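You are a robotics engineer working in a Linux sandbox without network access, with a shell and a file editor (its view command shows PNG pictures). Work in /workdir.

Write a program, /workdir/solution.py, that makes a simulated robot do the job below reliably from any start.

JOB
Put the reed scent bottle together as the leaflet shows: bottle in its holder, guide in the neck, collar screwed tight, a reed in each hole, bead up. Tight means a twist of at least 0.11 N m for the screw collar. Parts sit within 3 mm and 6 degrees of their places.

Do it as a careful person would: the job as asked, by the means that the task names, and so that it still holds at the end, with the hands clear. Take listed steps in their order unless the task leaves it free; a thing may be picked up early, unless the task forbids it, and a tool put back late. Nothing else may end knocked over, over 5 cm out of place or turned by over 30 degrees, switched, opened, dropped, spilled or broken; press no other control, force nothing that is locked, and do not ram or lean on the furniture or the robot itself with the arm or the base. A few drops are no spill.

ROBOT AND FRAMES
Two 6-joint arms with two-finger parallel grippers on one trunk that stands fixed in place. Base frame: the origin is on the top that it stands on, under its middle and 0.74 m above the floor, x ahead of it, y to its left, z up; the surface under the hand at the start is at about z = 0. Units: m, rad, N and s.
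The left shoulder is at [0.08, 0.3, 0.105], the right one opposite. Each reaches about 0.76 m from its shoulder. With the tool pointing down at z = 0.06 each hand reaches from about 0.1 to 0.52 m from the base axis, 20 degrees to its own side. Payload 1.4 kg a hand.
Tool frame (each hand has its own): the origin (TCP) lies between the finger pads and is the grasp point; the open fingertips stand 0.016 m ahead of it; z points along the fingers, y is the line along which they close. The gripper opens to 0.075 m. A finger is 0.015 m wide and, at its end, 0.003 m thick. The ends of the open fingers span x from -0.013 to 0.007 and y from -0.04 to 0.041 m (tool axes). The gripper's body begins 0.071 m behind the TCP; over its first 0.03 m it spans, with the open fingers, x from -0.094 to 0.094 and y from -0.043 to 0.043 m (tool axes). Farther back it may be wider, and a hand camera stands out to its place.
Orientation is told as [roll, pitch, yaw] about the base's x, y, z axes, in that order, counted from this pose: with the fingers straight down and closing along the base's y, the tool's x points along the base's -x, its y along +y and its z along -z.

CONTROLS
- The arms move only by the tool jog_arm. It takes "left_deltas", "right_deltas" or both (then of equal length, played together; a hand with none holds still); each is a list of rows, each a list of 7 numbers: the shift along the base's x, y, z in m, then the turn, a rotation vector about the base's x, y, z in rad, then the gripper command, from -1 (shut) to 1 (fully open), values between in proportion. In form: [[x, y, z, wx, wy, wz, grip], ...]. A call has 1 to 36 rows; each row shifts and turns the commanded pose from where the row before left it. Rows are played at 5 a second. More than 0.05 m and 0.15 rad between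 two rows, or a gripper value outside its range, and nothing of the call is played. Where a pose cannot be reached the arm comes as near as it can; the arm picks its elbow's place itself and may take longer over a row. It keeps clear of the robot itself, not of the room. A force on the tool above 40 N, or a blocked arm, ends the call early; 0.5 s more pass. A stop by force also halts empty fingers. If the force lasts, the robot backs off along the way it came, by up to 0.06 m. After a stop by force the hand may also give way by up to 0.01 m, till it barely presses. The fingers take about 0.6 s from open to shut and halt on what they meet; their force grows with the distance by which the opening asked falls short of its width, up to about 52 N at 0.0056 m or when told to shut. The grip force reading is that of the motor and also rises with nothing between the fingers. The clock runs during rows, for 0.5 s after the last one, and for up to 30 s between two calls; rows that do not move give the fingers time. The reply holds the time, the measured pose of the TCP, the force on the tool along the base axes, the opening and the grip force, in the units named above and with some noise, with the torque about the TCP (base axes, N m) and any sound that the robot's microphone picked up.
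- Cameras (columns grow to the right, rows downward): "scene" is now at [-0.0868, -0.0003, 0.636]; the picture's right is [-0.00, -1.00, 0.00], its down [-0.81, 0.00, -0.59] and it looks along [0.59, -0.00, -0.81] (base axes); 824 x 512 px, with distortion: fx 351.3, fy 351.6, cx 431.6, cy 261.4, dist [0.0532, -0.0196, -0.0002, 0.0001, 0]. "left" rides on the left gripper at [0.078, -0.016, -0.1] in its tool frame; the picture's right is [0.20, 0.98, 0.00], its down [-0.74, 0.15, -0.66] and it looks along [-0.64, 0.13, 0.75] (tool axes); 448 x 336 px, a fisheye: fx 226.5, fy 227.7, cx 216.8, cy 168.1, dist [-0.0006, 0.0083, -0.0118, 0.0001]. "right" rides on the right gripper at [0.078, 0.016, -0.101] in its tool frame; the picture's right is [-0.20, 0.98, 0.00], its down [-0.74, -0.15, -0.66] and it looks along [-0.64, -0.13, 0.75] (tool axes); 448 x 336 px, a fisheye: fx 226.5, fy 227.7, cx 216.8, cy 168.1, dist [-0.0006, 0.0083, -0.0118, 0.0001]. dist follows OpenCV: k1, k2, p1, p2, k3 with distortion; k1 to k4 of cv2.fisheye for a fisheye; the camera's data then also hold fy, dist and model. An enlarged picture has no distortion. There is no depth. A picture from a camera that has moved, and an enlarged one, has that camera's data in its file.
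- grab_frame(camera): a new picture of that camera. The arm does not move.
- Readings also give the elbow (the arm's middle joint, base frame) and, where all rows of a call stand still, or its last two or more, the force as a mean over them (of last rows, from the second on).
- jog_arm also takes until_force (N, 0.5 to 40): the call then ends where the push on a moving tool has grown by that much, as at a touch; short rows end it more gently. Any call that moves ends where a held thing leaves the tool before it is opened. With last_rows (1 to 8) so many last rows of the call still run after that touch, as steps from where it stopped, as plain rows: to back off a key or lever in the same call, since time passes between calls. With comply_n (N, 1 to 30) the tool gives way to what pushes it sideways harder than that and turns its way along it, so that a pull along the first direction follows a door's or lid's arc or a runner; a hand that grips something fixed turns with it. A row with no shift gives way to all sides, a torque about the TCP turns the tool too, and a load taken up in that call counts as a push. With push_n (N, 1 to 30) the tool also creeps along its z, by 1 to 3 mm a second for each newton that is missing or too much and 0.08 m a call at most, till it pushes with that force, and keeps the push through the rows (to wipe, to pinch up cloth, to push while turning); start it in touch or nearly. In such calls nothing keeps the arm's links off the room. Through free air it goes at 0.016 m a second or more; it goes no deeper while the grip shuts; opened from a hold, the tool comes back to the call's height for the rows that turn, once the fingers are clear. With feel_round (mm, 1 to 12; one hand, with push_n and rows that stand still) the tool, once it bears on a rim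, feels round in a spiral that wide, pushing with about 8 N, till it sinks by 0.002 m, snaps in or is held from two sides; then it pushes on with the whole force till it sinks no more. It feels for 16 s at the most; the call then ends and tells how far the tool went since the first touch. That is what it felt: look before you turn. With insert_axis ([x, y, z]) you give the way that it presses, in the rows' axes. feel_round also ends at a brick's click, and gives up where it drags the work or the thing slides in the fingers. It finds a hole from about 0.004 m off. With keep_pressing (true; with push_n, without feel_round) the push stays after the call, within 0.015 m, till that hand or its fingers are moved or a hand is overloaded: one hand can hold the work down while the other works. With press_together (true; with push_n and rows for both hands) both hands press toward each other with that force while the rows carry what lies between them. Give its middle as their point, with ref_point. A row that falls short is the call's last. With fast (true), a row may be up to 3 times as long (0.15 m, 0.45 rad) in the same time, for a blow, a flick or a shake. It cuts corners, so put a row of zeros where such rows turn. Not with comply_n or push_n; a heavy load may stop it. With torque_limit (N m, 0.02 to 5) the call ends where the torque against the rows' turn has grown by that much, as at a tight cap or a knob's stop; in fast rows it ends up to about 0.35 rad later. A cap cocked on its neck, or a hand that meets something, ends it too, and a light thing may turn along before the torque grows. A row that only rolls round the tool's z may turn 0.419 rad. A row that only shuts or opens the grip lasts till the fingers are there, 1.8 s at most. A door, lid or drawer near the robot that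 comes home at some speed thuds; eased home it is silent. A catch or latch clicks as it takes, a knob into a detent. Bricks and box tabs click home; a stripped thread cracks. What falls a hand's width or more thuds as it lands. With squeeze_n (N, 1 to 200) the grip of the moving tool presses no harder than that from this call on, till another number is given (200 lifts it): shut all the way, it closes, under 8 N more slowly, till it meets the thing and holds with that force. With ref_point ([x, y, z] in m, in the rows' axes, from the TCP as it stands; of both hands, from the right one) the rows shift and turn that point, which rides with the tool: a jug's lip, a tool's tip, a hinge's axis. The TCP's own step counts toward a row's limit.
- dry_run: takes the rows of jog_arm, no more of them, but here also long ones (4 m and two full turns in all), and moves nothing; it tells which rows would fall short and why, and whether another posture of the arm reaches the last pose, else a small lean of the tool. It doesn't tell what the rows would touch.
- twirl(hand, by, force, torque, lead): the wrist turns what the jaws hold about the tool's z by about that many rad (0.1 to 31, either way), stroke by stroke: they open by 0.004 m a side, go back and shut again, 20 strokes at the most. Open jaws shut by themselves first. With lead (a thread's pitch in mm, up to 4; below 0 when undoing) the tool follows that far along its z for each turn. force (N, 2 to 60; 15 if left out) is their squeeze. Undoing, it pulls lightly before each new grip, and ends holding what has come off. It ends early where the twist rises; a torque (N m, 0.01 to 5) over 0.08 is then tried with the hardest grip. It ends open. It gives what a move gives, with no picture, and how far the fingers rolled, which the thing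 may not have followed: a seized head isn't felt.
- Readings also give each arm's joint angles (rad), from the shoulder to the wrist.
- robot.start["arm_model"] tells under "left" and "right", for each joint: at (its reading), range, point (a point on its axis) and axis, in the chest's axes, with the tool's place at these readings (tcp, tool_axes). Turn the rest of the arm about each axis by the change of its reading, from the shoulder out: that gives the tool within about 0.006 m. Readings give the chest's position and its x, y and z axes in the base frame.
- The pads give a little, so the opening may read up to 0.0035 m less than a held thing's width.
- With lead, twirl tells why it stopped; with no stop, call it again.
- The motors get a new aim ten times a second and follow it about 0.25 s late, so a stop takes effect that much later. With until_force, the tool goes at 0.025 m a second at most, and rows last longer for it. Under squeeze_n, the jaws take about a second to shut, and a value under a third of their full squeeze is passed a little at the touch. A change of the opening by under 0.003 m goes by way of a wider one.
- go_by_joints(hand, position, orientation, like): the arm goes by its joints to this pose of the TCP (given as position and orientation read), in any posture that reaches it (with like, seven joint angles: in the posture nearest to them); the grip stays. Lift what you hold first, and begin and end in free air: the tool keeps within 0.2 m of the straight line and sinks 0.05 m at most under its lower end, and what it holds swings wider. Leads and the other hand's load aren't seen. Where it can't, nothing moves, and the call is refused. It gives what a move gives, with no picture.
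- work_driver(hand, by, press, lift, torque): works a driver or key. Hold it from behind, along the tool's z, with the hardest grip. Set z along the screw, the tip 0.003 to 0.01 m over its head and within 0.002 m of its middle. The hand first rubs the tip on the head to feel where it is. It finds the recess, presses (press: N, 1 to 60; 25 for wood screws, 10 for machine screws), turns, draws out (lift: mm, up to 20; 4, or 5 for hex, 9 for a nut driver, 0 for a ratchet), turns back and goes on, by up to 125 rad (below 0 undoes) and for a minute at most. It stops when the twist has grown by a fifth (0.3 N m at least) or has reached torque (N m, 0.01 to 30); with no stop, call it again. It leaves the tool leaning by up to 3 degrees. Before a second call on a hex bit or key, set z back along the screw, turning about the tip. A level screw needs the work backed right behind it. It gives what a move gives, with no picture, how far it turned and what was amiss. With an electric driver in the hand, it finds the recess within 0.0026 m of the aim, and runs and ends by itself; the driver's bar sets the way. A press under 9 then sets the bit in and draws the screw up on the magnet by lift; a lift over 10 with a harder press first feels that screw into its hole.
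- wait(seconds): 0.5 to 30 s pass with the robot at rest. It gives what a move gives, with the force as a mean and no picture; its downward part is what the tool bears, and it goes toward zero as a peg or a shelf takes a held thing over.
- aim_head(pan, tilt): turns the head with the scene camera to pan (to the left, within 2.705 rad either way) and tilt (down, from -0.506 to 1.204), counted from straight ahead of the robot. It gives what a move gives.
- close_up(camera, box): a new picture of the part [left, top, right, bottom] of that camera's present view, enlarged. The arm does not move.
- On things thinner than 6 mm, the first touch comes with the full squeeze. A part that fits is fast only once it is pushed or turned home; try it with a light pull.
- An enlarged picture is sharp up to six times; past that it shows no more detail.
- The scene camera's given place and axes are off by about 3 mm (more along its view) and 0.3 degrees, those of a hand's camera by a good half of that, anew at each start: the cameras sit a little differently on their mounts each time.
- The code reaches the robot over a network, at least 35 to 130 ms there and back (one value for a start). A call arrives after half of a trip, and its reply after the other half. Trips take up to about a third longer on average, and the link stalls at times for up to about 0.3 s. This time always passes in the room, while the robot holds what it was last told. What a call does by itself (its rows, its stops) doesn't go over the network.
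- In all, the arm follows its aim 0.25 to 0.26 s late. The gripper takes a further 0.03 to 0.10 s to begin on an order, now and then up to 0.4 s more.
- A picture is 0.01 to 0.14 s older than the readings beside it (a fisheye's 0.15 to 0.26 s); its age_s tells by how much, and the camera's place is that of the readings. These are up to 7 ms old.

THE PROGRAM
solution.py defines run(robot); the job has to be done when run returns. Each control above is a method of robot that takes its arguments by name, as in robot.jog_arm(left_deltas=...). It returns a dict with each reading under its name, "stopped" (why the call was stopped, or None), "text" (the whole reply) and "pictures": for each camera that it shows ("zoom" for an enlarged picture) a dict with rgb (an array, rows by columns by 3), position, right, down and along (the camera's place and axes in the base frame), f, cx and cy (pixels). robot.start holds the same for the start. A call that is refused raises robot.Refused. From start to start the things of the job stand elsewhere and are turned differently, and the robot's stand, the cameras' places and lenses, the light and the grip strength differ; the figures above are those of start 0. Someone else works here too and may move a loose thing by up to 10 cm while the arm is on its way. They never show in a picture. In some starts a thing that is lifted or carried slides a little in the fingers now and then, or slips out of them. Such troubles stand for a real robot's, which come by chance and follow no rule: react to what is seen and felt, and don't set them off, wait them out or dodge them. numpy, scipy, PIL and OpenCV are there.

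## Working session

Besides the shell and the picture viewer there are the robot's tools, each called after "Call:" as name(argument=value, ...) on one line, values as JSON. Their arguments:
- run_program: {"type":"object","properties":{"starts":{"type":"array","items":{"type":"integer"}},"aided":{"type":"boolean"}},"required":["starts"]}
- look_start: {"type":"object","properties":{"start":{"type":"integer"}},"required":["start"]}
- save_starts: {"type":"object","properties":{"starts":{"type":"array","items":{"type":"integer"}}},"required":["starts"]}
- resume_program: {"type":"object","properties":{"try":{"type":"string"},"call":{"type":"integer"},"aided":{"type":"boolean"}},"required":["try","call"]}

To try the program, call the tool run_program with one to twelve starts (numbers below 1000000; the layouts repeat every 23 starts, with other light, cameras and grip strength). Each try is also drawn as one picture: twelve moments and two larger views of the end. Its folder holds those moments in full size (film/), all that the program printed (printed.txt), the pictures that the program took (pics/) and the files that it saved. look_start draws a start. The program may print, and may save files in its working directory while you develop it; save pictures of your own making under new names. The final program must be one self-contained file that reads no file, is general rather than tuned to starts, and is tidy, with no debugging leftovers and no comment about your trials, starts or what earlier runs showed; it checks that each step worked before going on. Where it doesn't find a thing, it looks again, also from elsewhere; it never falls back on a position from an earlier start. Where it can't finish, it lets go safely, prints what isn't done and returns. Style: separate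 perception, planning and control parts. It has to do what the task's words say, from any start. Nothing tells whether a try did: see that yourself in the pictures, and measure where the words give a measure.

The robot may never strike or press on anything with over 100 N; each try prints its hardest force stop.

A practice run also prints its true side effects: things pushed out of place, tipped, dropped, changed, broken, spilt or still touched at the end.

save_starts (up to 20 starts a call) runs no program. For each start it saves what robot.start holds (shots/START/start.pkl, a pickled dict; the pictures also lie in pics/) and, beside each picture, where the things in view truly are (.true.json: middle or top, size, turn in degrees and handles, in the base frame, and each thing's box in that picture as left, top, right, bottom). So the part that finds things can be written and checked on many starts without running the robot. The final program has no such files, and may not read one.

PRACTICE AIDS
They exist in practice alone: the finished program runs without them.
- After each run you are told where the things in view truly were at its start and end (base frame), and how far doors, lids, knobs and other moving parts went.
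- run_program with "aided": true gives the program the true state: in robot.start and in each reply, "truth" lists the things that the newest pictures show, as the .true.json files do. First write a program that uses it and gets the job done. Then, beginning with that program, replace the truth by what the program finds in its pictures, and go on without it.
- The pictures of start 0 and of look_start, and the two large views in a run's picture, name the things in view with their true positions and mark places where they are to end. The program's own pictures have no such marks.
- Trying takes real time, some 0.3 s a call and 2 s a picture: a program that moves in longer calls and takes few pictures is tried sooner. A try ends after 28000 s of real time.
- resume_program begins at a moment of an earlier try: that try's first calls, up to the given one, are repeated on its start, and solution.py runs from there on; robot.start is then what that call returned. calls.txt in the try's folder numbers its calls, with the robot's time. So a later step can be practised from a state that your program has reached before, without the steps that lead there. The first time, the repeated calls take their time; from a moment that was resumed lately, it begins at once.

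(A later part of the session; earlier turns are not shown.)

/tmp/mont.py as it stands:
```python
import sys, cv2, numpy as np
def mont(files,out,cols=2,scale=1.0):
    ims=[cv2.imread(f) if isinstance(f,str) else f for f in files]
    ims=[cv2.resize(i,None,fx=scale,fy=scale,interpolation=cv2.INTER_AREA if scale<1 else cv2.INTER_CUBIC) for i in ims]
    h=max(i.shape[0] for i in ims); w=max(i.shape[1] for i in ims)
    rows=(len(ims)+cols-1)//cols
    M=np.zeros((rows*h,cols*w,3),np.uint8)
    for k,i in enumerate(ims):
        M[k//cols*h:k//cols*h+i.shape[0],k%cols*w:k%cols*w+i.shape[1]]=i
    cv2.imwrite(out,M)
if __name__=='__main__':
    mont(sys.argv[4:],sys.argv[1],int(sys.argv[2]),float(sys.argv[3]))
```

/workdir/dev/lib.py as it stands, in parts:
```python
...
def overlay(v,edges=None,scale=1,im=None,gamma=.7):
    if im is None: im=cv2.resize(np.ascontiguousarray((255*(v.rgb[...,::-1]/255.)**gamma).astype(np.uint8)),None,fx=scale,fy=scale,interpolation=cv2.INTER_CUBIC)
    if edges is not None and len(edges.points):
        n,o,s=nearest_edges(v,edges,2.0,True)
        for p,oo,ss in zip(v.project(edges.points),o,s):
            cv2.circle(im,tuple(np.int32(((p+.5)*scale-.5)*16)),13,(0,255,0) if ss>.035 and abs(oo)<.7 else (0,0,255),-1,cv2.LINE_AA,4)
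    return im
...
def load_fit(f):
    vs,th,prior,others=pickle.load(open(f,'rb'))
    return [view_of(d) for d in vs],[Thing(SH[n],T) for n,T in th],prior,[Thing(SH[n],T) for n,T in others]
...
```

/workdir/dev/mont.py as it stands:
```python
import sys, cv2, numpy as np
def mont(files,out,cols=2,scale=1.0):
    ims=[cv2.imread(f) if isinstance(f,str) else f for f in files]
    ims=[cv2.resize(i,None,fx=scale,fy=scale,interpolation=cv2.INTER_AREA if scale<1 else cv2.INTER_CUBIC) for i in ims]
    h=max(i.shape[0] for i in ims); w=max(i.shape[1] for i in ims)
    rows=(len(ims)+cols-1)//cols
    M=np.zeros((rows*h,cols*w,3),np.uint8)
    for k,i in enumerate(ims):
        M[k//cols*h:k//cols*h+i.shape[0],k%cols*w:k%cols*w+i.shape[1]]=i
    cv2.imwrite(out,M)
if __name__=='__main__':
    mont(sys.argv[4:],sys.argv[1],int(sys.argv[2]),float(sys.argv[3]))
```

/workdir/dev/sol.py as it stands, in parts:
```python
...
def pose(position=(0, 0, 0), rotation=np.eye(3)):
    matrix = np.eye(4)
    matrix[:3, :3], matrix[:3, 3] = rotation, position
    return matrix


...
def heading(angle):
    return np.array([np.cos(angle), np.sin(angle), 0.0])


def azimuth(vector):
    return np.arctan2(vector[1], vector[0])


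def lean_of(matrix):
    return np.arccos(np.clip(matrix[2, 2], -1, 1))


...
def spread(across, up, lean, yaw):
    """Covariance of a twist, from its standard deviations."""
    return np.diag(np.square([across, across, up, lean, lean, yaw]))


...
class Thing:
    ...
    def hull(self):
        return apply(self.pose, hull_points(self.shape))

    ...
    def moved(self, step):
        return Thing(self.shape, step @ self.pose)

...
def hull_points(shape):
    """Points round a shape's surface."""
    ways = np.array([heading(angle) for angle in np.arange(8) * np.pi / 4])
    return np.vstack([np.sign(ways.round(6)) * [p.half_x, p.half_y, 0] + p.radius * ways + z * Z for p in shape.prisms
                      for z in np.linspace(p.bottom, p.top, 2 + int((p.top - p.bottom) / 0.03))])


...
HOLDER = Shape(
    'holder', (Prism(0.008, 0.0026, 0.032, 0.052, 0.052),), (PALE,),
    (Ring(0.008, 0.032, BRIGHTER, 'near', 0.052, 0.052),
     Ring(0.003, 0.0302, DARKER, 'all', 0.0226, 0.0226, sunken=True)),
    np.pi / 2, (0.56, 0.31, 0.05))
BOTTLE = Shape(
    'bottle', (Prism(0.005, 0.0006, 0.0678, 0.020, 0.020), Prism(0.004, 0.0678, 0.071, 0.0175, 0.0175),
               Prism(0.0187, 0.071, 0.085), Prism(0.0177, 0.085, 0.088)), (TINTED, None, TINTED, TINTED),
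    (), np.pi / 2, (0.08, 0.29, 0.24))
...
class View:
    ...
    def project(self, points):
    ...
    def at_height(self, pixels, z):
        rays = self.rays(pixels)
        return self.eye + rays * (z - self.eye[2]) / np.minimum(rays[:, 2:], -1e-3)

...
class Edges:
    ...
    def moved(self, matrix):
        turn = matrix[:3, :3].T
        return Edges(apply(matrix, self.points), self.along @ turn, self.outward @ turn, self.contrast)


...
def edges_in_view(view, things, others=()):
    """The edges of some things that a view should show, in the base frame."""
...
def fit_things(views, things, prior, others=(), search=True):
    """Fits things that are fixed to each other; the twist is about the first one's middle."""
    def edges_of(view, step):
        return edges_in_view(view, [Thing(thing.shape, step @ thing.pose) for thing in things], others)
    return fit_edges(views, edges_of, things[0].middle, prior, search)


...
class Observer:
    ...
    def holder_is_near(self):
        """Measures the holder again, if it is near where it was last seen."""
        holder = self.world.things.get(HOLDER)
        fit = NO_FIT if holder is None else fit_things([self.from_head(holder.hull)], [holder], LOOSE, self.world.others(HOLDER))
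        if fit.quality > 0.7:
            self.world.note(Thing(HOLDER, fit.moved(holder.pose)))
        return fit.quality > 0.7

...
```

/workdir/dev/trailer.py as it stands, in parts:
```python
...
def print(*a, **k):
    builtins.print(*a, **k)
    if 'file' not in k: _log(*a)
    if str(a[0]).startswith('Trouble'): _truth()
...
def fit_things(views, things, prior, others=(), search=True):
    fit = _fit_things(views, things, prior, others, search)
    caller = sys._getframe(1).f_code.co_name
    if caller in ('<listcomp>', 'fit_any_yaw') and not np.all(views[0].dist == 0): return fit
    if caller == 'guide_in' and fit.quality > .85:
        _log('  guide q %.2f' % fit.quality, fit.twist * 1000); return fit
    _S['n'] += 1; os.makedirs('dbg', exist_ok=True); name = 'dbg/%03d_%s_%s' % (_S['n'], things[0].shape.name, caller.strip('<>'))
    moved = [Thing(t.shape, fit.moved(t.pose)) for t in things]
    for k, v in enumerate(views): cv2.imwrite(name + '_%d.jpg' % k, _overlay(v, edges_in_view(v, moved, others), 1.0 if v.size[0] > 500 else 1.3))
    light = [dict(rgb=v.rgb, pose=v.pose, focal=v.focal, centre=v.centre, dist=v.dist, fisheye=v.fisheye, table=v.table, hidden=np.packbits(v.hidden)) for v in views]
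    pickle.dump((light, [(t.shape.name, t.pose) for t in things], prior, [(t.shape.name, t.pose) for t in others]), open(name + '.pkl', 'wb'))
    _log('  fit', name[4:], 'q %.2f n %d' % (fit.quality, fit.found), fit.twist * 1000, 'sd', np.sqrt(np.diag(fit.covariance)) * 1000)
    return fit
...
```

Call:
run_program(starts=[200,201,202,203,204,205,206,207,208,209,210,211], aided=false)

```text
start 200: the program ran to its end; ended at 677 s after 354 calls; force stops 0; side effects: none; picture: runs/031_start200/film.png
truly, at the start (base frame, m): diffuser bottle middle [0.371, 0.391, 0.044], turned -129.0 degrees; reed guide middle [0.224, 0.052, 0.011], turned -53.0 degrees; diffuser reed middle [0.232, -0.048, 0.089], turned -61.0 degrees; diffuser reed middle [0.249, -0.077, 0.089], turned -61.0 degrees; diffuser reed middle [0.265, -0.107, 0.089], turned -61.0 degrees; diffuser reed middle [0.282, -0.137, 0.089], turned -61.0 degrees; diffuser reed middle [0.299, -0.166, 0.089], turned -61.0 degrees; screw collar middle [0.211, 0.393, 0.01], turned 25.0 degrees; bottle holder middle [0.35, 0.12, 0.016], turned -90.0 degrees; leaflet middle [0.593, 0.199, 0.133], turned -77.0 degrees; reed rack middle [0.266, -0.106, 0.022], turned -61.0 degrees
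truly, at the end (base frame, m): diffuser bottle middle [0.35, 0.12, 0.056], turned 178.0 degrees; reed guide middle [0.35, 0.12, 0.102], turned -58.0 degrees; diffuser reed middle [0.345, 0.129, 0.098], turned -60.0 degrees; diffuser reed middle [0.34, 0.118, 0.098], turned -98.0 degrees; diffuser reed middle [0.357, 0.129, 0.099], turned -49.0 degrees; diffuser reed middle [0.35, 0.11, 0.098], turned -42.0 degrees; diffuser reed middle [0.36, 0.116, 0.098], turned -35.0 degrees; screw collar middle [0.35, 0.12, 0.098], turned -52.0 degrees
Done: the reed scent bottle is put together.

start 201: the program ran to its end; ended at 627 s after 313 calls; force stops 0; side effects: none; picture: runs/031_start201/film.png
truly, at the start (base frame, m): diffuser bottle middle [0.184, -0.005, 0.044], turned 44.0 degrees; reed guide middle [0.235, -0.082, 0.011], turned 30.0 degrees; diffuser reed middle [0.27, -0.194, 0.089], turned -54.0 degrees; diffuser reed middle [0.29, -0.219, 0.089], turned -55.0 degrees; diffuser reed middle [0.31, -0.25, 0.089], turned -55.0 degrees; diffuser reed middle [0.329, -0.277, 0.089], turned -54.0 degrees; diffuser reed middle [0.349, -0.305, 0.089], turned -54.0 degrees; screw collar middle [0.291, 0.202, 0.01], turned -48.0 degrees; reed rack middle [0.311, -0.248, 0.022], turned -54.0 degrees; bottle holder middle [0.35, -0.08, 0.016], turned -90.0 degrees; leaflet middle [0.586, -0.147, 0.133], turned -97.0 degrees
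truly, at the end (base frame, m): diffuser bottle middle [0.35, -0.08, 0.056], turned -2.0 degrees; reed guide middle [0.35, -0.081, 0.102], turned 4.0 degrees; diffuser reed middle [0.34, -0.081, 0.098], turned -2.0 degrees; diffuser reed middle [0.346, -0.071, 0.099], turned -37.0 degrees; diffuser reed middle [0.347, -0.091, 0.099], turned -30.0 degrees; diffuser reed middle [0.359, -0.086, 0.099], turned 21.0 degrees; diffuser reed middle [0.358, -0.074, 0.099], turned -16.0 degrees; screw collar middle [0.35, -0.08, 0.098], turned -80.0 degrees; reed rack middle [0.311, -0.248, 0.022], turned -54.0 degrees
Done: the reed scent bottle is put together.

start 202: the program ran to its end; ended at 681 s after 352 calls; force stops 0; side effects: none; picture: runs/031_start202/film.png
truly, at the start (base frame, m): diffuser bottle middle [0.337, 0.256, 0.044], turned 59.0 degrees; reed guide middle [0.21, 0.118, 0.011], turned 66.0 degrees; diffuser reed middle [0.292, -0.026, 0.089], turned -116.0 degrees; diffuser reed middle [0.278, -0.057, 0.089], turned -116.0 degrees; diffuser reed middle [0.263, -0.087, 0.089], turned -116.0 degrees; diffuser reed middle [0.248, -0.118, 0.089], turned -116.0 degrees; diffuser reed middle [0.233, -0.148, 0.089], turned -116.0 degrees; screw collar middle [0.363, 0.398, 0.01], turned -48.0 degrees; bottle holder middle [0.35, 0.12, 0.016], turned -90.0 degrees; reed rack middle [0.264, -0.087, 0.022], turned -116.0 degrees; leaflet middle [0.573, 0.034, 0.133], turned -102.0 degrees
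truly, at the end (base frame, m): diffuser bottle middle [0.35, 0.12, 0.056], turned 89.0 degrees; reed guide middle [0.35, 0.12, 0.102], turned 69.0 degrees; diffuser reed middle [0.34, 0.12, 0.098], turned -109.0 degrees; diffuser reed middle [0.347, 0.13, 0.099], turned -120.0 degrees; diffuser reed middle [0.346, 0.11, 0.099], turned -111.0 degrees; diffuser reed middle [0.359, 0.126, 0.098], turned -124.0 degrees; diffuser reed middle [0.358, 0.113, 0.099], turned -112.0 degrees; screw collar middle [0.35, 0.12, 0.098], turned -96.0 degrees
Done: the reed scent bottle is put together.

start 203: the program ran to its end; ended at 804 s after 384 calls; force stops 0; side effects: none; picture: runs/031_start203/film.png
truly, at the start (base frame, m): diffuser bottle middle [0.221, 0.086, 0.044], turned -118.0 degrees; reed guide middle [0.187, 0.192, 0.011], turned 21.0 degrees; diffuser reed middle [0.214, -0.245, 0.027], turned -89.0 degrees; diffuser reed middle [0.214, -0.279, 0.027], turned -92.0 degrees; diffuser reed middle [0.213, -0.313, 0.027], turned 95.0 degrees; diffuser reed middle [0.213, -0.347, 0.027], turned -92.0 degrees; diffuser reed middle [0.212, -0.38, 0.027], turned -89.0 degrees; screw collar middle [0.121, 0.013, 0.01], turned -39.0 degrees; leaflet middle [0.484, -0.117, 0.133], turned -80.0 degrees; reed rack middle [0.146, -0.312, 0.03], turned -91.0 degrees; bottle holder middle [0.25, -0.08, 0.016], turned -90.0 degrees
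truly, at the end (base frame, m): diffuser bottle middle [0.25, -0.08, 0.056], turned 178.0 degrees; reed guide middle [0.25, -0.08, 0.102], turned -28.0 degrees; diffuser reed middle [0.243, -0.087, 0.099], turned -63.0 degrees; diffuser reed middle [0.242, -0.075, 0.099], turned -20.0 degrees; diffuser reed middle [0.261, -0.078, 0.098], turned 70.0 degrees; diffuser reed middle [0.252, -0.069, 0.098], turned -34.0 degrees; diffuser reed middle [0.255, -0.089, 0.099], turned -59.0 degrees; screw collar middle [0.25, -0.08, 0.098], turned -73.0 degrees; reed rack middle [0.146, -0.312, 0.03], turned -91.0 degrees
Trouble: the bottle has slid in the fingers.
Trouble: the right camera does not show the guide where it was.
Done: the reed scent bottle is put together.

start 204: the program ran to its end; ended at 632 s after 317 calls; force stops 0; side effects: none; picture: runs/031_start204/film.png
truly, at the start (base frame, m): diffuser bottle middle [0.417, -0.134, 0.044], turned 128.0 degrees; reed guide middle [0.185, -0.32, 0.011], turned -98.0 degrees; diffuser reed middle [0.348, -0.246, 0.089], turned -82.0 degrees; diffuser reed middle [0.353, -0.28, 0.089], turned -82.0 degrees; diffuser reed middle [0.357, -0.314, 0.089], turned -82.0 degrees; diffuser reed middle [0.362, -0.348, 0.089], turned -82.0 degrees; diffuser reed middle [0.367, -0.381, 0.089], turned -82.0 degrees; screw collar middle [0.195, -0.027, 0.01], turned 169.0 degrees; reed rack middle [0.359, -0.313, 0.022], turned -82.0 degrees; bottle holder middle [0.3, -0.13, 0.016], turned -90.0 degrees; leaflet middle [0.575, -0.057, 0.133], turned -90.0 degrees
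truly, at the end (base frame, m): diffuser bottle middle [0.3, -0.13, 0.056], turned 88.0 degrees; reed guide middle [0.3, -0.131, 0.102], turned -10.0 degrees; diffuser reed middle [0.307, -0.139, 0.099], turned -58.0 degrees; diffuser reed middle [0.295, -0.14, 0.099], turned -51.0 degrees; diffuser reed middle [0.31, -0.127, 0.099], turned -44.0 degrees; diffuser reed middle [0.29, -0.129, 0.099], turned 18.0 degrees; diffuser reed middle [0.299, -0.121, 0.099], turned -34.0 degrees; screw collar middle [0.3, -0.13, 0.098], turned 137.0 degrees; reed rack middle [0.359, -0.313, 0.022], turned -82.0 degrees
Done: the reed scent bottle is put together.

start 205: the program ran to its end; ended at 625 s after 318 calls; force stops 0; side effects: none; picture: runs/031_start205/film.png
truly, at the start (base frame, m): diffuser bottle middle [0.177, 0.071, 0.044], turned -157.0 degrees; reed guide middle [0.091, -0.056, 0.011], turned 156.0 degrees; diffuser reed middle [0.37, -0.273, 0.089], turned -120.0 degrees; diffuser reed middle [0.353, -0.303, 0.089], turned -120.0 degrees; diffuser reed middle [0.336, -0.332, 0.089], turned -120.0 degrees; diffuser reed middle [0.319, -0.362, 0.089], turned -120.0 degrees; diffuser reed middle [0.303, -0.391, 0.089], turned -120.0 degrees; screw collar middle [0.3, 0.138, 0.01], turned -36.0 degrees; reed rack middle [0.338, -0.333, 0.022], turned -120.0 degrees; leaflet middle [0.542, -0.129, 0.133], turned -89.0 degrees; bottle holder middle [0.25, -0.13, 0.016], turned -90.0 degrees
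truly, at the end (base frame, m): diffuser bottle middle [0.25, -0.13, 0.056], turned 89.0 degrees; reed guide middle [0.25, -0.13, 0.102], turned 124.0 degrees; diffuser reed middle [0.259, -0.128, 0.099], turned -83.0 degrees; diffuser reed middle [0.256, -0.139, 0.099], turned -122.0 degrees; diffuser reed middle [0.25, -0.119, 0.099], turned -114.0 degrees; diffuser reed middle [0.24, -0.127, 0.099], turned -64.0 degrees; diffuser reed middle [0.243, -0.138, 0.099], turned -58.0 degrees; screw collar middle [0.25, -0.13, 0.098], turned -57.0 degrees; reed rack middle [0.338, -0.333, 0.022], turned -120.0 degrees
Done: the reed scent bottle is put together.

start 206: the program ran to its end; ended at 664 s after 350 calls; force stops 0; side effects: none; picture: runs/031_start206/film.png
truly, at the start (base frame, m): diffuser bottle middle [0.205, 0.079, 0.044], turned -61.0 degrees; reed guide middle [0.276, 0.353, 0.011], turned 68.0 degrees; diffuser reed middle [0.326, 0.017, 0.089], turned -88.0 degrees; diffuser reed middle [0.327, -0.017, 0.089], turned -88.0 degrees; diffuser reed middle [0.328, -0.051, 0.089], turned -88.0 degrees; diffuser reed middle [0.329, -0.085, 0.089], turned -88.0 degrees; diffuser reed middle [0.33, -0.119, 0.089], turned -88.0 degrees; screw collar middle [0.383, 0.236, 0.01], turned -156.0 degrees; bottle holder middle [0.35, 0.12, 0.016], turned -90.0 degrees; reed rack middle [0.33, -0.05, 0.022], turned -88.0 degrees; leaflet middle [0.585, 0.042, 0.133], turned -87.0 degrees
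truly, at the end (base frame, m): diffuser bottle middle [0.35, 0.12, 0.056], turned -92.0 degrees; reed guide middle [0.35, 0.121, 0.102], turned 15.0 degrees; diffuser reed middle [0.344, 0.13, 0.099], turned -112.0 degrees; diffuser reed middle [0.34, 0.118, 0.099], turned -138.0 degrees; diffuser reed middle [0.357, 0.128, 0.099], turned -124.0 degrees; diffuser reed middle [0.349, 0.11, 0.099], turned -132.0 degrees; diffuser reed middle [0.36, 0.117, 0.099], turned -110.0 degrees; screw collar middle [0.35, 0.12, 0.098], turned -179.0 degrees
Trouble: the left camera does not show the bottle where it was.
Done: the reed scent bottle is put together.

start 207: the program ran to its end; ended at 658 s after 323 calls; force stops 0; side effects: none; picture: runs/031_start207/film.png
truly, at the start (base frame, m): diffuser bottle middle [0.229, 0.178, 0.044], turned -113.0 degrees; reed guide middle [0.339, 0.388, 0.011], turned 103.0 degrees; diffuser reed middle [0.319, -0.163, 0.089], turned -80.0 degrees; diffuser reed middle [0.325, -0.196, 0.089], turned -80.0 degrees; diffuser reed middle [0.331, -0.229, 0.089], turned -73.0 degrees; diffuser reed middle [0.336, -0.263, 0.089], turned -80.0 degrees; diffuser reed middle [0.342, -0.297, 0.089], turned -80.0 degrees; screw collar middle [0.292, 0.271, 0.01], turned 110.0 degrees; reed rack middle [0.332, -0.229, 0.022], turned -80.0 degrees; leaflet middle [0.591, 0.157, 0.133], turned -77.0 degrees; bottle holder middle [0.35, 0.02, 0.016], turned -90.0 degrees
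truly, at the end (base frame, m): diffuser bottle middle [0.35, 0.02, 0.056], turned -92.0 degrees; reed guide middle [0.35, 0.02, 0.102], turned 41.0 degrees; diffuser reed middle [0.353, 0.03, 0.099], turned -60.0 degrees; diffuser reed middle [0.36, 0.021, 0.099], turned -61.0 degrees; diffuser reed middle [0.342, 0.025, 0.099], turned -39.0 degrees; diffuser reed middle [0.342, 0.013, 0.099], turned -40.0 degrees; diffuser reed middle [0.354, 0.01, 0.099], turned -32.0 degrees; screw collar middle [0.35, 0.02, 0.098], turned 92.0 degrees; reed rack middle [0.332, -0.229, 0.022], turned -80.0 degrees
Trouble: the left camera does not show the collar where it was.
Done: the reed scent bottle is put together.

start 208: the program ran to its end; ended at 719 s after 359 calls; force stops 0; side effects: none; picture: runs/031_start208/film.png
truly, at the start (base frame, m): diffuser bottle middle [0.231, 0.047, 0.044], turned -166.0 degrees; reed guide middle [0.144, -0.116, 0.011], turned 161.0 degrees; diffuser reed middle [0.213, -0.319, 0.089], turned -55.0 degrees; diffuser reed middle [0.233, -0.347, 0.089], turned -55.0 degrees; diffuser reed middle [0.252, -0.375, 0.089], turned -55.0 degrees; diffuser reed middle [0.272, -0.403, 0.089], turned -55.0 degrees; diffuser reed middle [0.291, -0.431, 0.089], turned -55.0 degrees; screw collar middle [0.24, 0.18, 0.01], turned 15.0 degrees; reed rack middle [0.253, -0.373, 0.022], turned -55.0 degrees; leaflet middle [0.516, -0.096, 0.133], turned -81.0 degrees
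truly, at the end (base frame, m): diffuser bottle middle [0.3, -0.18, 0.056], turned 88.0 degrees; reed guide middle [0.3, -0.18, 0.102], turned 122.0 degrees; diffuser reed middle [0.31, -0.177, 0.099], turned -49.0 degrees; diffuser reed middle [0.306, -0.189, 0.099], turned 15.0 degrees; diffuser reed middle [0.301, -0.17, 0.099], turned 8.0 degrees; diffuser reed middle [0.294, -0.189, 0.099], turned 25.0 degrees; diffuser reed middle [0.29, -0.176, 0.099], turned 14.0 degrees; screw collar middle [0.3, -0.18, 0.098], turned -30.0 degrees; reed rack middle [0.253, -0.373, 0.022], turned -55.0 degrees
Trouble: the reed is not where it was.
Done: the reed scent bottle is put together.

start 209: the program ran to its end; ended at 627 s after 322 calls; force stops 0; side effects: none; picture: runs/031_start209/film.png
truly, at the start (base frame, m): diffuser bottle middle [0.084, -0.116, 0.044], turned -43.0 degrees; reed guide middle [0.25, 0.068, 0.011], turned 178.0 degrees; diffuser reed middle [0.328, -0.302, 0.089], turned -88.0 degrees; diffuser reed middle [0.329, -0.336, 0.089], turned -88.0 degrees; diffuser reed middle [0.33, -0.37, 0.089], turned -88.0 degrees; diffuser reed middle [0.331, -0.404, 0.089], turned -88.0 degrees; diffuser reed middle [0.332, -0.438, 0.089], turned -88.0 degrees; screw collar middle [0.179, 0.137, 0.01], turned 29.0 degrees; reed rack middle [0.332, -0.369, 0.022], turned -88.0 degrees; leaflet middle [0.495, -0.175, 0.133], turned -88.0 degrees; bottle holder middle [0.2, -0.18, 0.016], turned -90.0 degrees
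truly, at the end (base frame, m): diffuser bottle middle [0.2, -0.18, 0.056], turned -92.0 degrees; reed guide middle [0.2, -0.181, 0.102], turned 147.0 degrees; diffuser reed middle [0.19, -0.181, 0.099], turned -46.0 degrees; diffuser reed middle [0.197, -0.191, 0.098], turned -39.0 degrees; diffuser reed middle [0.197, -0.171, 0.099], turned -20.0 degrees; diffuser reed middle [0.209, -0.187, 0.099], turned 16.0 degrees; diffuser reed middle [0.208, -0.174, 0.098], turned -9.0 degrees; screw collar middle [0.2, -0.18, 0.098], turned -6.0 degrees; reed rack middle [0.332, -0.369, 0.022], turned -88.0 degrees
Done: the reed scent bottle is put together.

start 210: the simulator could not run this start; take another

start 211: the simulator could not run this start; take another
```

View /workdir/runs/031_start203/film.png

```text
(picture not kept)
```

```bash
cd /workdir; cp -r src dev/src_031; cp solution.py dev/solution_031.py; ls runs | grep 030; ls runs/030_start0 runs/030_start0/dbg; cat dev/t43.py; cat dev/t44.py
```

```text
030_start0
030_start1
030_start10
030_start13
030_start16
030_start2
030_start3
030_start5
030_start6
030_start7
030_start8
030_start9
runs/030_start0:
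calls.txt
dbg
film
film.png
log.txt
moves.txt
pics
printed.txt
solution.py
state_rec1.pkl
state_rec2.pkl
state_rec3.pkl

runs/030_start0/dbg:
001_holder_fit_any_yaw.pkl
001_holder_fit_any_yaw_0.jpg
002_holder_fit_any_yaw.pkl
002_holder_fit_any_yaw_0.jpg
003_holder_level_head.pkl
003_holder_level_head_0.jpg
004_rack_fit_any_yaw.pkl
004_rack_fit_any_yaw_0.jpg
005_rack_fit_any_yaw.pkl
005_rack_fit_any_yaw_0.jpg
006_bottle_fit_any_yaw.pkl
006_bottle_fit_any_yaw_0.jpg
007_bottle_fit_any_yaw.pkl
007_bottle_fit_any_yaw_0.jpg
008_guide_fit_any_yaw.pkl
008_guide_fit_any_yaw_0.jpg
009_guide_fit_any_yaw.pkl
009_guide_fit_any_yaw_0.jpg
010_collar_fit_any_yaw.pkl
010_collar_fit_any_yaw_0.jpg
011_bottle_fit_any_yaw.pkl
011_bottle_fit_any_yaw_0.jpg
012_bottle_fit_any_yaw.pkl
012_bottle_fit_any_yaw_0.jpg
013_holder_register.pkl
013_holder_register_0.jpg
014_holder_register.pkl
014_holder_register_0.jpg
015_bottle_register.pkl
015_bottle_register_0.jpg
016_bottle_register.pkl
016_bottle_register_0.jpg
017_bottle_fitted.pkl
017_bottle_fitted_0.jpg
018_bottle_fitted.pkl
018_bottle_fitted_0.jpg
019_holder_holder_is_near.pkl
019_holder_holder_is_near_0.jpg
020_bottle_height_in_place.pkl
020_bottle_height_in_place_0.jpg
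021_guide_fit_any_yaw.pkl
021_guide_fit_any_yaw_0.jpg
022_guide_fit_any_yaw.pkl
022_guide_fit_any_yaw_0.jpg
023_collar_height_in_place.pkl
023_collar_height_in_place_0.jpg
024_rack_fit_any_yaw.pkl
024_rack_fit_any_yaw_0.jpg
025_rack_fit_any_yaw.pkl
025_rack_fit_any_yaw_0.jpg
026_bottle_fit_any_yaw.pkl
026_bottle_fit_any_yaw_0.jpg
027_bottle_fit_any_yaw.pkl
027_bottle_fit_any_yaw_0.jpg
028_bottle_fit_any_yaw.pkl
028_bottle_fit_any_yaw_0.jpg
029_bottle_fit_any_yaw.pkl
029_bottle_fit_any_yaw_0.jpg
030_guide_fit_any_yaw.pkl
030_guide_fit_any_yaw_0.jpg
031_guide_fit_any_yaw.pkl
031_guide_fit_any_yaw_0.jpg
032_collar_fit_any_yaw.pkl
032_collar_fit_any_yaw_0.jpg
033_bottle_fit_any_yaw.pkl
033_bottle_fit_any_yaw_0.jpg
034_bottle_fit_any_yaw.pkl
034_bottle_fit_any_yaw_0.jpg
035_bottle_fit_any_yaw.pkl
035_bottle_fit_any_yaw_0.jpg
036_bottle_fit_any_yaw.pkl
036_bottle_fit_any_yaw_0.jpg
037_bottle_fit_any_yaw.pkl
037_bottle_fit_any_yaw_0.jpg
038_bottle_fit_any_yaw.pkl
038_bottle_fit_any_yaw_0.jpg
039_bottle_fit_any_yaw.pkl
039_bottle_fit_any_yaw_0.jpg
040_bottle_fit_any_yaw.pkl
040_bottle_fit_any_yaw_0.jpg
041_bottle_fit_any_yaw.pkl
041_bottle_fit_any_yaw_0.jpg
042_bottle_fit_any_yaw.pkl
042_bottle_fit_any_yaw_0.jpg
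043_bottle_fit_any_yaw.pkl
043_bottle_fit_any_yaw_0.jpg
044_bottle_fit_any_yaw.pkl
044_bottle_fit_any_yaw_0.jpg
045_bottle_fit_any_yaw.pkl
045_bottle_fit_any_yaw_0.jpg
046_bottle_fit_any_yaw.pkl
046_bottle_fit_any_yaw_0.jpg
047_bottle_fit_any_yaw.pkl
047_bottle_fit_any_yaw_0.jpg
048_bottle_fit_any_yaw.pkl
048_bottle_fit_any_yaw_0.jpg
049_bottle_fit_any_yaw.pkl
049_bottle_fit_any_yaw_0.jpg
050_bottle_fit_any_yaw.pkl
050_bottle_fit_any_yaw_0.jpg
051_bottle_fit_any_yaw.pkl
051_bottle_fit_any_yaw_0.jpg
052_bottle_fit_any_yaw.pkl
052_bottle_fit_any_yaw_0.jpg
053_bottle_fit_any_yaw.pkl
053_bottle_fit_any_yaw_0.jpg
054_bottle_fit_any_yaw.pkl
054_bottle_fit_any_yaw_0.jpg
055_holder_holder_is_near.pkl
055_holder_holder_is_near_0.jpg
056_bottle_height_in_place.pkl
056_bottle_height_in_place_0.jpg
057_guide_fit_any_yaw.pkl
057_guide_fit_any_yaw_0.jpg
058_guide_fit_any_yaw.pkl
058_guide_fit_any_yaw_0.jpg
059_collar_height_in_place.pkl
059_collar_height_in_place_0.jpg
060_rack_fit_any_yaw.pkl
060_rack_fit_any_yaw_0.jpg
061_rack_fit_any_yaw.pkl
061_rack_fit_any_yaw_0.jpg
062_bottle_fit_any_yaw.pkl
062_bottle_fit_any_yaw_0.jpg
063_bottle_fit_any_yaw.pkl
063_bottle_fit_any_yaw_0.jpg
064_bottle_fit_any_yaw.pkl
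064_bottle_fit_any_yaw_0.jpg
065_bottle_fit_any_yaw.pkl
065_bottle_fit_any_yaw_0.jpg
066_bottle_fit_any_yaw.pkl
066_bottle_fit_any_yaw_0.jpg
067_bottle_fit_any_yaw.pkl
067_bottle_fit_any_yaw_0.jpg
068_guide_fit_any_yaw.pkl
068_guide_fit_any_yaw_0.jpg
069_guide_fit_any_yaw.pkl
069_guide_fit_any_yaw_0.jpg
070_collar_fit_any_yaw.pkl
070_collar_fit_any_yaw_0.jpg
071_bottle_fit_any_yaw.pkl
071_bottle_fit_any_yaw_0.jpg
072_bottle_fit_any_yaw.pkl
072_bottle_fit_any_yaw_0.jpg
073_bottle_fit_any_yaw.pkl
073_bottle_fit_any_yaw_0.jpg
074_bottle_fit_any_yaw.pkl
074_bottle_fit_any_yaw_0.jpg
075_bottle_fit_any_yaw.pkl
075_bottle_fit_any_yaw_0.jpg
076_bottle_fit_any_yaw.pkl
076_bottle_fit_any_yaw_0.jpg
077_bottle_fit_any_yaw.pkl
077_bottle_fit_any_yaw_0.jpg
078_bottle_fit_any_yaw.pkl
078_bottle_fit_any_yaw_0.jpg
079_bottle_fit_any_yaw.pkl
079_bottle_fit_any_yaw_0.jpg
080_bottle_fit_any_yaw.pkl
080_bottle_fit_any_yaw_0.jpg
081_bottle_fit_any_yaw.pkl
081_bottle_fit_any_yaw_0.jpg
082_bottle_fit_any_yaw.pkl
082_bottle_fit_any_yaw_0.jpg
083_bottle_fit_any_yaw.pkl
083_bottle_fit_any_yaw_0.jpg
084_bottle_fit_any_yaw.pkl
084_bottle_fit_any_yaw_0.jpg
085_bottle_fit_any_yaw.pkl
085_bottle_fit_any_yaw_0.jpg
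086_bottle_fit_any_yaw.pkl
086_bottle_fit_any_yaw_0.jpg
087_bottle_fit_any_yaw.pkl
087_bottle_fit_any_yaw_0.jpg
088_bottle_fit_any_yaw.pkl
088_bottle_fit_any_yaw_0.jpg
089_bottle_fit_any_yaw.pkl
089_bottle_fit_any_yaw_0.jpg
090_bottle_fit_any_yaw.pkl
090_bottle_fit_any_yaw_0.jpg
091_bottle_fit_any_yaw.pkl
091_bottle_fit_any_yaw_0.jpg
092_bottle_fit_any_yaw.pkl
092_bottle_fit_any_yaw_0.jpg
093_holder_holder_is_near.pkl
093_holder_holder_is_near_0.jpg
094_bottle_height_in_place.pkl
094_bottle_height_in_place_0.jpg
095_guide_fit_any_yaw.pkl
095_guide_fit_any_yaw_0.jpg
096_guide_fit_any_yaw.pkl
096_guide_fit_any_yaw_0.jpg
097_collar_height_in_place.pkl
097_collar_height_in_place_0.jpg
098_rack_fit_any_yaw.pkl
098_rack_fit_any_yaw_0.jpg
099_rack_fit_any_yaw.pkl
099_rack_fit_any_yaw_0.jpg
100_bottle_fit_any_yaw.pkl
100_bottle_fit_any_yaw_0.jpg
101_bottle_fit_any_yaw.pkl
101_bottle_fit_any_yaw_0.jpg
102_bottle_fit_any_yaw.pkl
102_bottle_fit_any_yaw_0.jpg
103_bottle_fit_any_yaw.pkl
103_bottle_fit_any_yaw_0.jpg
104_bottle_fit_any_yaw.pkl
104_bottle_fit_any_yaw_0.jpg
105_bottle_fit_any_yaw.pkl
105_bottle_fit_any_yaw_0.jpg
106_guide_fit_any_yaw.pkl
106_guide_fit_any_yaw_0.jpg
107_guide_fit_any_yaw.pkl
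107_guide_fit_any_yaw_0.jpg
108_collar_fit_any_yaw.pkl
108_collar_fit_any_yaw_0.jpg
109_bottle_fit_any_yaw.pkl
109_bottle_fit_any_yaw_0.jpg
110_bottle_fit_any_yaw.pkl
110_bottle_fit_any_yaw_0.jpg
111_bottle_fit_any_yaw.pkl
111_bottle_fit_any_yaw_0.jpg
112_bottle_fit_any_yaw.pkl
112_bottle_fit_any_yaw_0.jpg
113_bottle_fit_any_yaw.pkl
113_bottle_fit_any_yaw_0.jpg
114_bottle_fit_any_yaw.pkl
114_bottle_fit_any_yaw_0.jpg
115_bottle_fit_any_yaw.pkl
115_bottle_fit_any_yaw_0.jpg
116_bottle_fit_any_yaw.pkl
116_bottle_fit_any_yaw_0.jpg
117_bottle_fit_any_yaw.pkl
117_bottle_fit_any_yaw_0.jpg
118_bottle_fit_any_yaw.pkl
118_bottle_fit_any_yaw_0.jpg
119_bottle_fit_any_yaw.pkl
119_bottle_fit_any_yaw_0.jpg
120_bottle_fit_any_yaw.pkl
120_bottle_fit_any_yaw_0.jpg
121_bottle_fit_any_yaw.pkl
121_bottle_fit_any_yaw_0.jpg
122_bottle_fit_any_yaw.pkl
122_bottle_fit_any_yaw_0.jpg
123_bottle_fit_any_yaw.pkl
123_bottle_fit_any_yaw_0.jpg
124_bottle_fit_any_yaw.pkl
124_bottle_fit_any_yaw_0.jpg
125_bottle_fit_any_yaw.pkl
125_bottle_fit_any_yaw_0.jpg
126_bottle_fit_any_yaw.pkl
126_bottle_fit_any_yaw_0.jpg
127_holder_holder_is_near.pkl
127_holder_holder_is_near_0.jpg
128_bottle_height_in_place.pkl
128_bottle_height_in_place_0.jpg
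129_guide_fit_any_yaw.pkl
129_guide_fit_any_yaw_0.jpg
130_guide_fit_any_yaw.pkl
130_guide_fit_any_yaw_0.jpg
131_collar_height_in_place.pkl
131_collar_height_in_place_0.jpg
132_rack_fit_any_yaw.pkl
132_rack_fit_any_yaw_0.jpg
133_rack_fit_any_yaw.pkl
133_rack_fit_any_yaw_0.jpg
134_bottle_fit_any_yaw.pkl
134_bottle_fit_any_yaw_0.jpg
135_bottle_fit_any_yaw.pkl
135_bottle_fit_any_yaw_0.jpg
136_bottle_fit_any_yaw.pkl
136_bottle_fit_any_yaw_0.jpg
137_bottle_fit_any_yaw.pkl
137_bottle_fit_any_yaw_0.jpg
138_bottle_fit_any_yaw.pkl
138_bottle_fit_any_yaw_0.jpg
139_bottle_fit_any_yaw.pkl
139_bottle_fit_any_yaw_0.jpg
140_guide_fit_any_yaw.pkl
140_guide_fit_any_yaw_0.jpg
141_guide_fit_any_yaw.pkl
141_guide_fit_any_yaw_0.jpg
142_collar_fit_any_yaw.pkl
142_collar_fit_any_yaw_0.jpg
143_bottle_fit_any_yaw.pkl
143_bottle_fit_any_yaw_0.jpg
144_bottle_fit_any_yaw.pkl
144_bottle_fit_any_yaw_0.jpg
145_bottle_fit_any_yaw.pkl
145_bottle_fit_any_yaw_0.jpg
146_bottle_fit_any_yaw.pkl
146_bottle_fit_any_yaw_0.jpg
147_bottle_fit_any_yaw.pkl
147_bottle_fit_any_yaw_0.jpg
148_bottle_fit_any_yaw.pkl
148_bottle_fit_any_yaw_0.jpg
149_bottle_fit_any_yaw.pkl
149_bottle_fit_any_yaw_0.jpg
150_bottle_fit_any_yaw.pkl
150_bottle_fit_any_yaw_0.jpg
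151_bottle_fit_any_yaw.pkl
151_bottle_fit_any_yaw_0.jpg
152_bottle_fit_any_yaw.pkl
152_bottle_fit_any_yaw_0.jpg
153_bottle_fit_any_yaw.pkl
153_bottle_fit_any_yaw_0.jpg
154_bottle_fit_any_yaw.pkl
154_bottle_fit_any_yaw_0.jpg
155_bottle_fit_any_yaw.pkl
155_bottle_fit_any_yaw_0.jpg
156_bottle_fit_any_yaw.pkl
156_bottle_fit_any_yaw_0.jpg
157_bottle_fit_any_yaw.pkl
157_bottle_fit_any_yaw_0.jpg
158_bottle_fit_any_yaw.pkl
158_bottle_fit_any_yaw_0.jpg
159_bottle_fit_any_yaw.pkl
159_bottle_fit_any_yaw_0.jpg
160_bottle_fit_any_yaw.pkl
160_bottle_fit_any_yaw_0.jpg
161_bottle_fit_any_yaw.pkl
161_bottle_fit_any_yaw_0.jpg
162_bottle_fit_any_yaw.pkl
162_bottle_fit_any_yaw_0.jpg
from lib import *
ims=[]
for s in (0,3,5,7,10,16):
    f=sorted(glob.glob(f'/workdir/runs/030_start{s}/dbg/*holder_is_near.pkl'))[1 if s==10 else 0]
    (v,),th,prior,others=load_fit(f)
    c=v.channels
    ims+= [overlay(v), cv2.cvtColor(np.uint8(np.clip(c[...,2]*600+30,0,255)),cv2.COLOR_GRAY2BGR)]
    print(s,v.size,v.scale(th[0].middle))
for k,im in enumerate(ims): cv2.imwrite(f'/tmp/i{k:02d}.png',im)
from lib import *
import re
for s in (0,3,5,7,10,13,16):
    d=f'/workdir/runs/030_start{s}'
    job=restore(d+('/state_rec2.pkl' if s!=10 else '/state_rec3.pkl')); v=job.observer.head.lens; W=job.world
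    tr=[l for l in open(d+'/log.txt') if 'truth' in l][-1].split(';')[0][-45:]
    print(s,tr,[ (p[:2]*1000).round() for p in candidates(v,BOTTLE,.088,W[LEAFLET])], job.observer.head_aim)
```

```bash
cd /workdir/dev; cat > t45.py <<'EOF'
from lib import *
def askew(view, others, count=8):
    tinted = np.uint8((view.channels[..., 2] > 0.12) & (view.hidden == 0))
    for other in others:
        if other.shape is not HOLDER:
            cv2.fillConvexPoly(tinted, cv2.convexHull(np.int32(view.project(other.hull))), 0)
    patches = cv2.findContours(cv2.morphologyEx(tinted, cv2.MORPH_OPEN, np.ones((5, 5))), cv2.RETR_EXTERNAL, cv2.CHAIN_APPROX_NONE)[0]
    outline = max(patches, key=cv2.contourArea)[:, 0]
    ways = np.array([heading(angle)[:2] for angle in np.arange(24) * np.pi / 12])
    middle = view.at_height(outline.mean(0), 0.06)[0]
    turns = Rotation.random(4000, random_state=0).as_matrix()
    turns = turns[turns[:, 2, 2] > -0.4]
    hulls = view.project(middle + (hull_points(BOTTLE) - BOTTLE.height / 2 * Z) @ turns.transpose(0, 2, 1))
    misses = (outline @ ways.T).max(0) - (hulls @ ways.T).max(1)
    shifts = misses @ np.linalg.pinv(ways.T)
    res = (misses - shifts @ ways.T).std(1)
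    best = np.argsort(res)[:count]
    middles = view.at_height(outline.mean(0) + shifts[best], 0.06)
    return [Thing(BOTTLE, pose(m, t) @ pose(-BOTTLE.height / 2 * Z)) for m, t in zip(middles, turns[best])], res[best], tinted
if __name__=='__main__':
  k=0
  for s in (0,3,5,7,10,16):
    d=f'/workdir/runs/030_start{s}'
    f=sorted(glob.glob(d+'/dbg/*holder_is_near.pkl'))[1 if s==10 else 0]
    (v,),th,prior,others=load_fit(f)
    others=[o for o in others if o.shape is not BOTTLE]+th
    print(s,[l for l in open(d+'/log.txt') if 'truth' in l][-1].split(';')[0][-55:])
    t=time.time(); things,res,tinted=askew(v,others,12); out=[]
    for thing,r in zip(things,res):
        m0=thing.middle
        for _ in range(2):
            fit=fit_things([v],[thing],spread(.008,.01,.1,.1),others); thing=Thing(BOTTLE,fit.moved(thing.pose))
        out.append((fit.found,fit.quality,thing))
        print('   %.1f'%r,'q %.2f n %d'%(fit.quality,fit.found),thing.middle*1000,'lean %.0f'%np.degrees(lean_of(thing.pose)),'az %.0f'%np.degrees(azimuth(thing.axis)), 'low %.0f'%(thing.hull[:,2].min()*1000))
    print('  %.1f s'%(time.time()-t))
    b=max(out,key=lambda o:o[0])[2]
    cv2.imwrite(f'/tmp/i{k:02d}.png',overlay(v,edges_in_view(v,[b],others))); k+=1
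EOF
rm -f /tmp/i*.png; python3 t45.py; python3 mont.py /tmp/m.png 3 0.8 /tmp/i0*.png
```

```text
0 91 499s]    truth bottle [0.334, 0.065, 0.076] -110.0 0
   2.0 q 0.46 n 53 [342.72  62.82  69.65] lean 1 az 15 low 26
   3.9 q 0.46 n 53 [342.73  62.83  69.64] lean 1 az 15 low 26
   4.5 q 0.52 n 59 [342.64  62.83  69.75] lean 1 az 17 low 26
   4.5 q 0.46 n 53 [342.73  62.83  69.63] lean 1 az 15 low 26
   5.3 q 0.52 n 59 [342.7   62.84  69.68] lean 1 az 17 low 26
   5.3 q 0.46 n 53 [342.75  62.83  69.61] lean 1 az 15 low 26
   5.6 q 0.49 n 56 [342.75  62.84  69.62] lean 1 az 16 low 26
   5.7 q 0.46 n 53 [342.74  62.83  69.62] lean 1 az 15 low 26
   6.2 q 0.34 n 39 [350.46  64.05  62.94] lean 101 az 12 low 26
   6.2 q 0.30 n 35 [352.2   64.86  61.4 ] lean 101 az 10 low 25
   6.3 q 0.30 n 34 [345.92  63.82  70.73] lean 104 az 5 low 34
   6.3 q 0.34 n 39 [331.88  61.4   68.09] lean 75 az -169 low 26
  6.7 s
3 [236 605s]    truth bottle [0.234, -0.088, 0.076] 3.0 0
   12.5 q 0.09 n 11 [245.18 -98.47  77.03] lean 18 az -137 low 25
   13.0 q 0.22 n 24 [250.11 -95.68  67.87] lean 50 az 145 low 17
   13.1 q 0.19 n 22 [ 245.2  -102.24   77.26] lean 22 az -126 low 25
   13.1 q 0.21 n 20 [248.53 -95.8   68.75] lean 11 az -148 low 20
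   13.1 q 0.13 n 15 [248.46 -96.73  64.94] lean 57 az 145 low 14
   13.3 q 0.23 n 26 [244.27 -90.43  77.33] lean 12 az 170 low 29
   13.4 q 0.18 n 21 [242.72 -90.18  79.3 ] lean 12 az 169 low 31
   13.5 q 0.19 n 22 [ 254.38 -112.44   70.05] lean 112 az -54 low 32
   13.7 q 0.18 n 22 [247.42 -98.14  71.32] lean 51 az 138 low 22
   13.7 q 0.16 n 17 [256.76 -92.36  67.87] lean 33 az 177 low 17
   13.7 q 0.17 n 17 [251.05 -97.47  62.67] lean 8 az -71 low 16
   13.7 q 0.10 n 11 [240.88 -94.4   51.97] lean 111 az 142 low 13
  4.5 s
5  480s]    truth bottle [0.301, -0.197, 0.055] -180.0 61
   4.0 q 0.55 n 56 [ 299.36 -199.12   55.27] lean 61 az -90 low 12
   4.4 q 0.55 n 56 [ 299.23 -199.06   55.46] lean 61 az -90 low 12
   5.0 q 0.48 n 57 [ 292.13 -194.44   66.68] lean 68 az -85 low 20
   5.0 q 0.56 n 55 [ 299.08 -198.99   55.69] lean 61 az -90 low 13
   5.1 q 0.58 n 57 [ 299.41 -199.14   55.22] lean 61 az -90 low 12
   5.3 q 0.37 n 42 [ 299.81 -198.81   55.6 ] lean 61 az -91 low 7
   5.5 q 0.18 n 21 [ 300.04 -194.54   69.22] lean 45 az -133 low 16
   5.5 q 0.38 n 47 [ 299.25 -205.1    73.36] lean 32 az -176 low 22
   5.5 q 0.21 n 25 [ 302.77 -196.89   61.08] lean 67 az -99 low 14
   5.6 q 0.36 n 45 [ 291.16 -192.06   75.15] lean 82 az -84 low 36
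   5.6 q 0.43 n 48 [ 273.17 -187.22   97.73] lean 111 az -57 low 58
   5.7 q 0.40 n 48 [ 285.94 -194.56   77.24] lean 89 az -73 low 44
  5.7 s
7 4 484s]    truth bottle [0.346, -0.179, 0.073] 106.0 22
   4.5 q 0.66 n 59 [ 361.37 -184.77   67.34] lean 23 az 19 low 18
   4.6 q 0.66 n 59 [ 361.36 -184.76   67.36] lean 23 az 19 low 18
   4.7 q 0.64 n 58 [ 361.41 -184.8    67.27] lean 23 az 19 low 17
   4.9 q 0.64 n 58 [ 361.4  -184.79   67.29] lean 23 az 19 low 17
   5.3 q 0.36 n 23 [ 373.59 -184.41   66.12] lean 12 az 113 low 18
   5.5 q 0.46 n 49 [ 366.16 -187.8    61.63] lean 89 az -11 low 28
   6.0 q 0.66 n 59 [ 361.38 -184.77   67.34] lean 23 az 19 low 18
   6.1 q 0.66 n 59 [ 361.38 -184.77   67.33] lean 23 az 19 low 17
   6.2 q 0.51 n 55 [ 366.34 -187.95   61.54] lean 87 az -11 low 27
   6.3 q 0.66 n 59 [ 361.39 -184.78   67.32] lean 23 az 19 low 17
   6.5 q 0.48 n 51 [ 366.19 -187.81   61.6 ] lean 88 az -11 low 28
   6.6 q 0.64 n 58 [ 361.41 -184.8    67.27] lean 23 az 19 low 17
  6.8 s
10 189 477s]    truth bottle [0.319, -0.23, 0.056] 90.0 57
   4.4 q 0.46 n 27 [ 313.06 -232.07   47.62] lean 57 az -1 low -1
   4.4 q 0.78 n 65 [ 306.21 -228.37   65.88] lean 57 az -0 low 21
   4.6 q 0.77 n 65 [ 307.03 -228.84   64.75] lean 56 az -0 low 20
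   4.9 q 0.80 n 64 [ 307.69 -229.26   63.72] lean 56 az -0 low 19
   5.2 q 0.62 n 58 [ 307.15 -230.42   63.4 ] lean 58 az -1 low 13
   5.2 q 0.49 n 43 [ 316.07 -235.33   48.61] lean 58 az -1 low -3
   5.3 q 0.73 n 67 [ 296.37 -223.58   81.32] lean 58 az -1 low 31
   5.4 q 0.60 n 55 [ 299.8  -225.57   76.4 ] lean 57 az -0 low 26
   5.6 q 0.40 n 26 [ 311.86 -229.09   56.58] lean 61 az -2 low 7
   5.6 q 0.77 n 65 [ 306.54 -228.56   65.44] lean 57 az -0 low 21
   5.6 q 0.73 n 67 [ 296.33 -223.56   81.38] lean 58 az -1 low 31
   5.7 q 0.78 n 65 [ 307.   -228.81   64.83] lean 56 az -0 low 20
  6.4 s
16 78 504s]    truth bottle [0.366, 0.138, 0.076] -120.0 0
   7.7 q 0.17 n 19 [371.04 143.47  57.22] lean 107 az 40 low 25
   7.8 q 0.41 n 32 [371.42 142.62  50.08] lean 27 az 150 low -4
   8.0 q 0.39 n 43 [360.19 136.15  62.97] lean 54 az -142 low 14
   8.0 q 0.42 n 34 [366.23 140.52  56.92] lean 26 az 148 low 3
   8.1 q 0.42 n 45 [358.98 135.81  64.69] lean 54 az -142 low 16
   8.2 q 0.39 n 42 [360.04 136.12  63.17] lean 54 az -142 low 14
   8.2 q 0.41 n 46 [362.6  139.15  61.86] lean 118 az 44 low 26
   8.4 q 0.22 n 15 [363.53 140.52  62.13] lean 20 az 130 low 10
   8.5 q 0.31 n 33 [359.77 130.33  57.8 ] lean 63 az -135 low 14
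   8.6 q 0.25 n 28 [363.02 136.9   61.81] lean 61 az -144 low 16
   9.0 q 0.40 n 25 [375.29 146.6   47.3 ] lean 28 az 175 low -6
   9.0 q 0.36 n 26 [369.87 143.71  53.95] lean 28 az 169 low 1
  6.3 s
```

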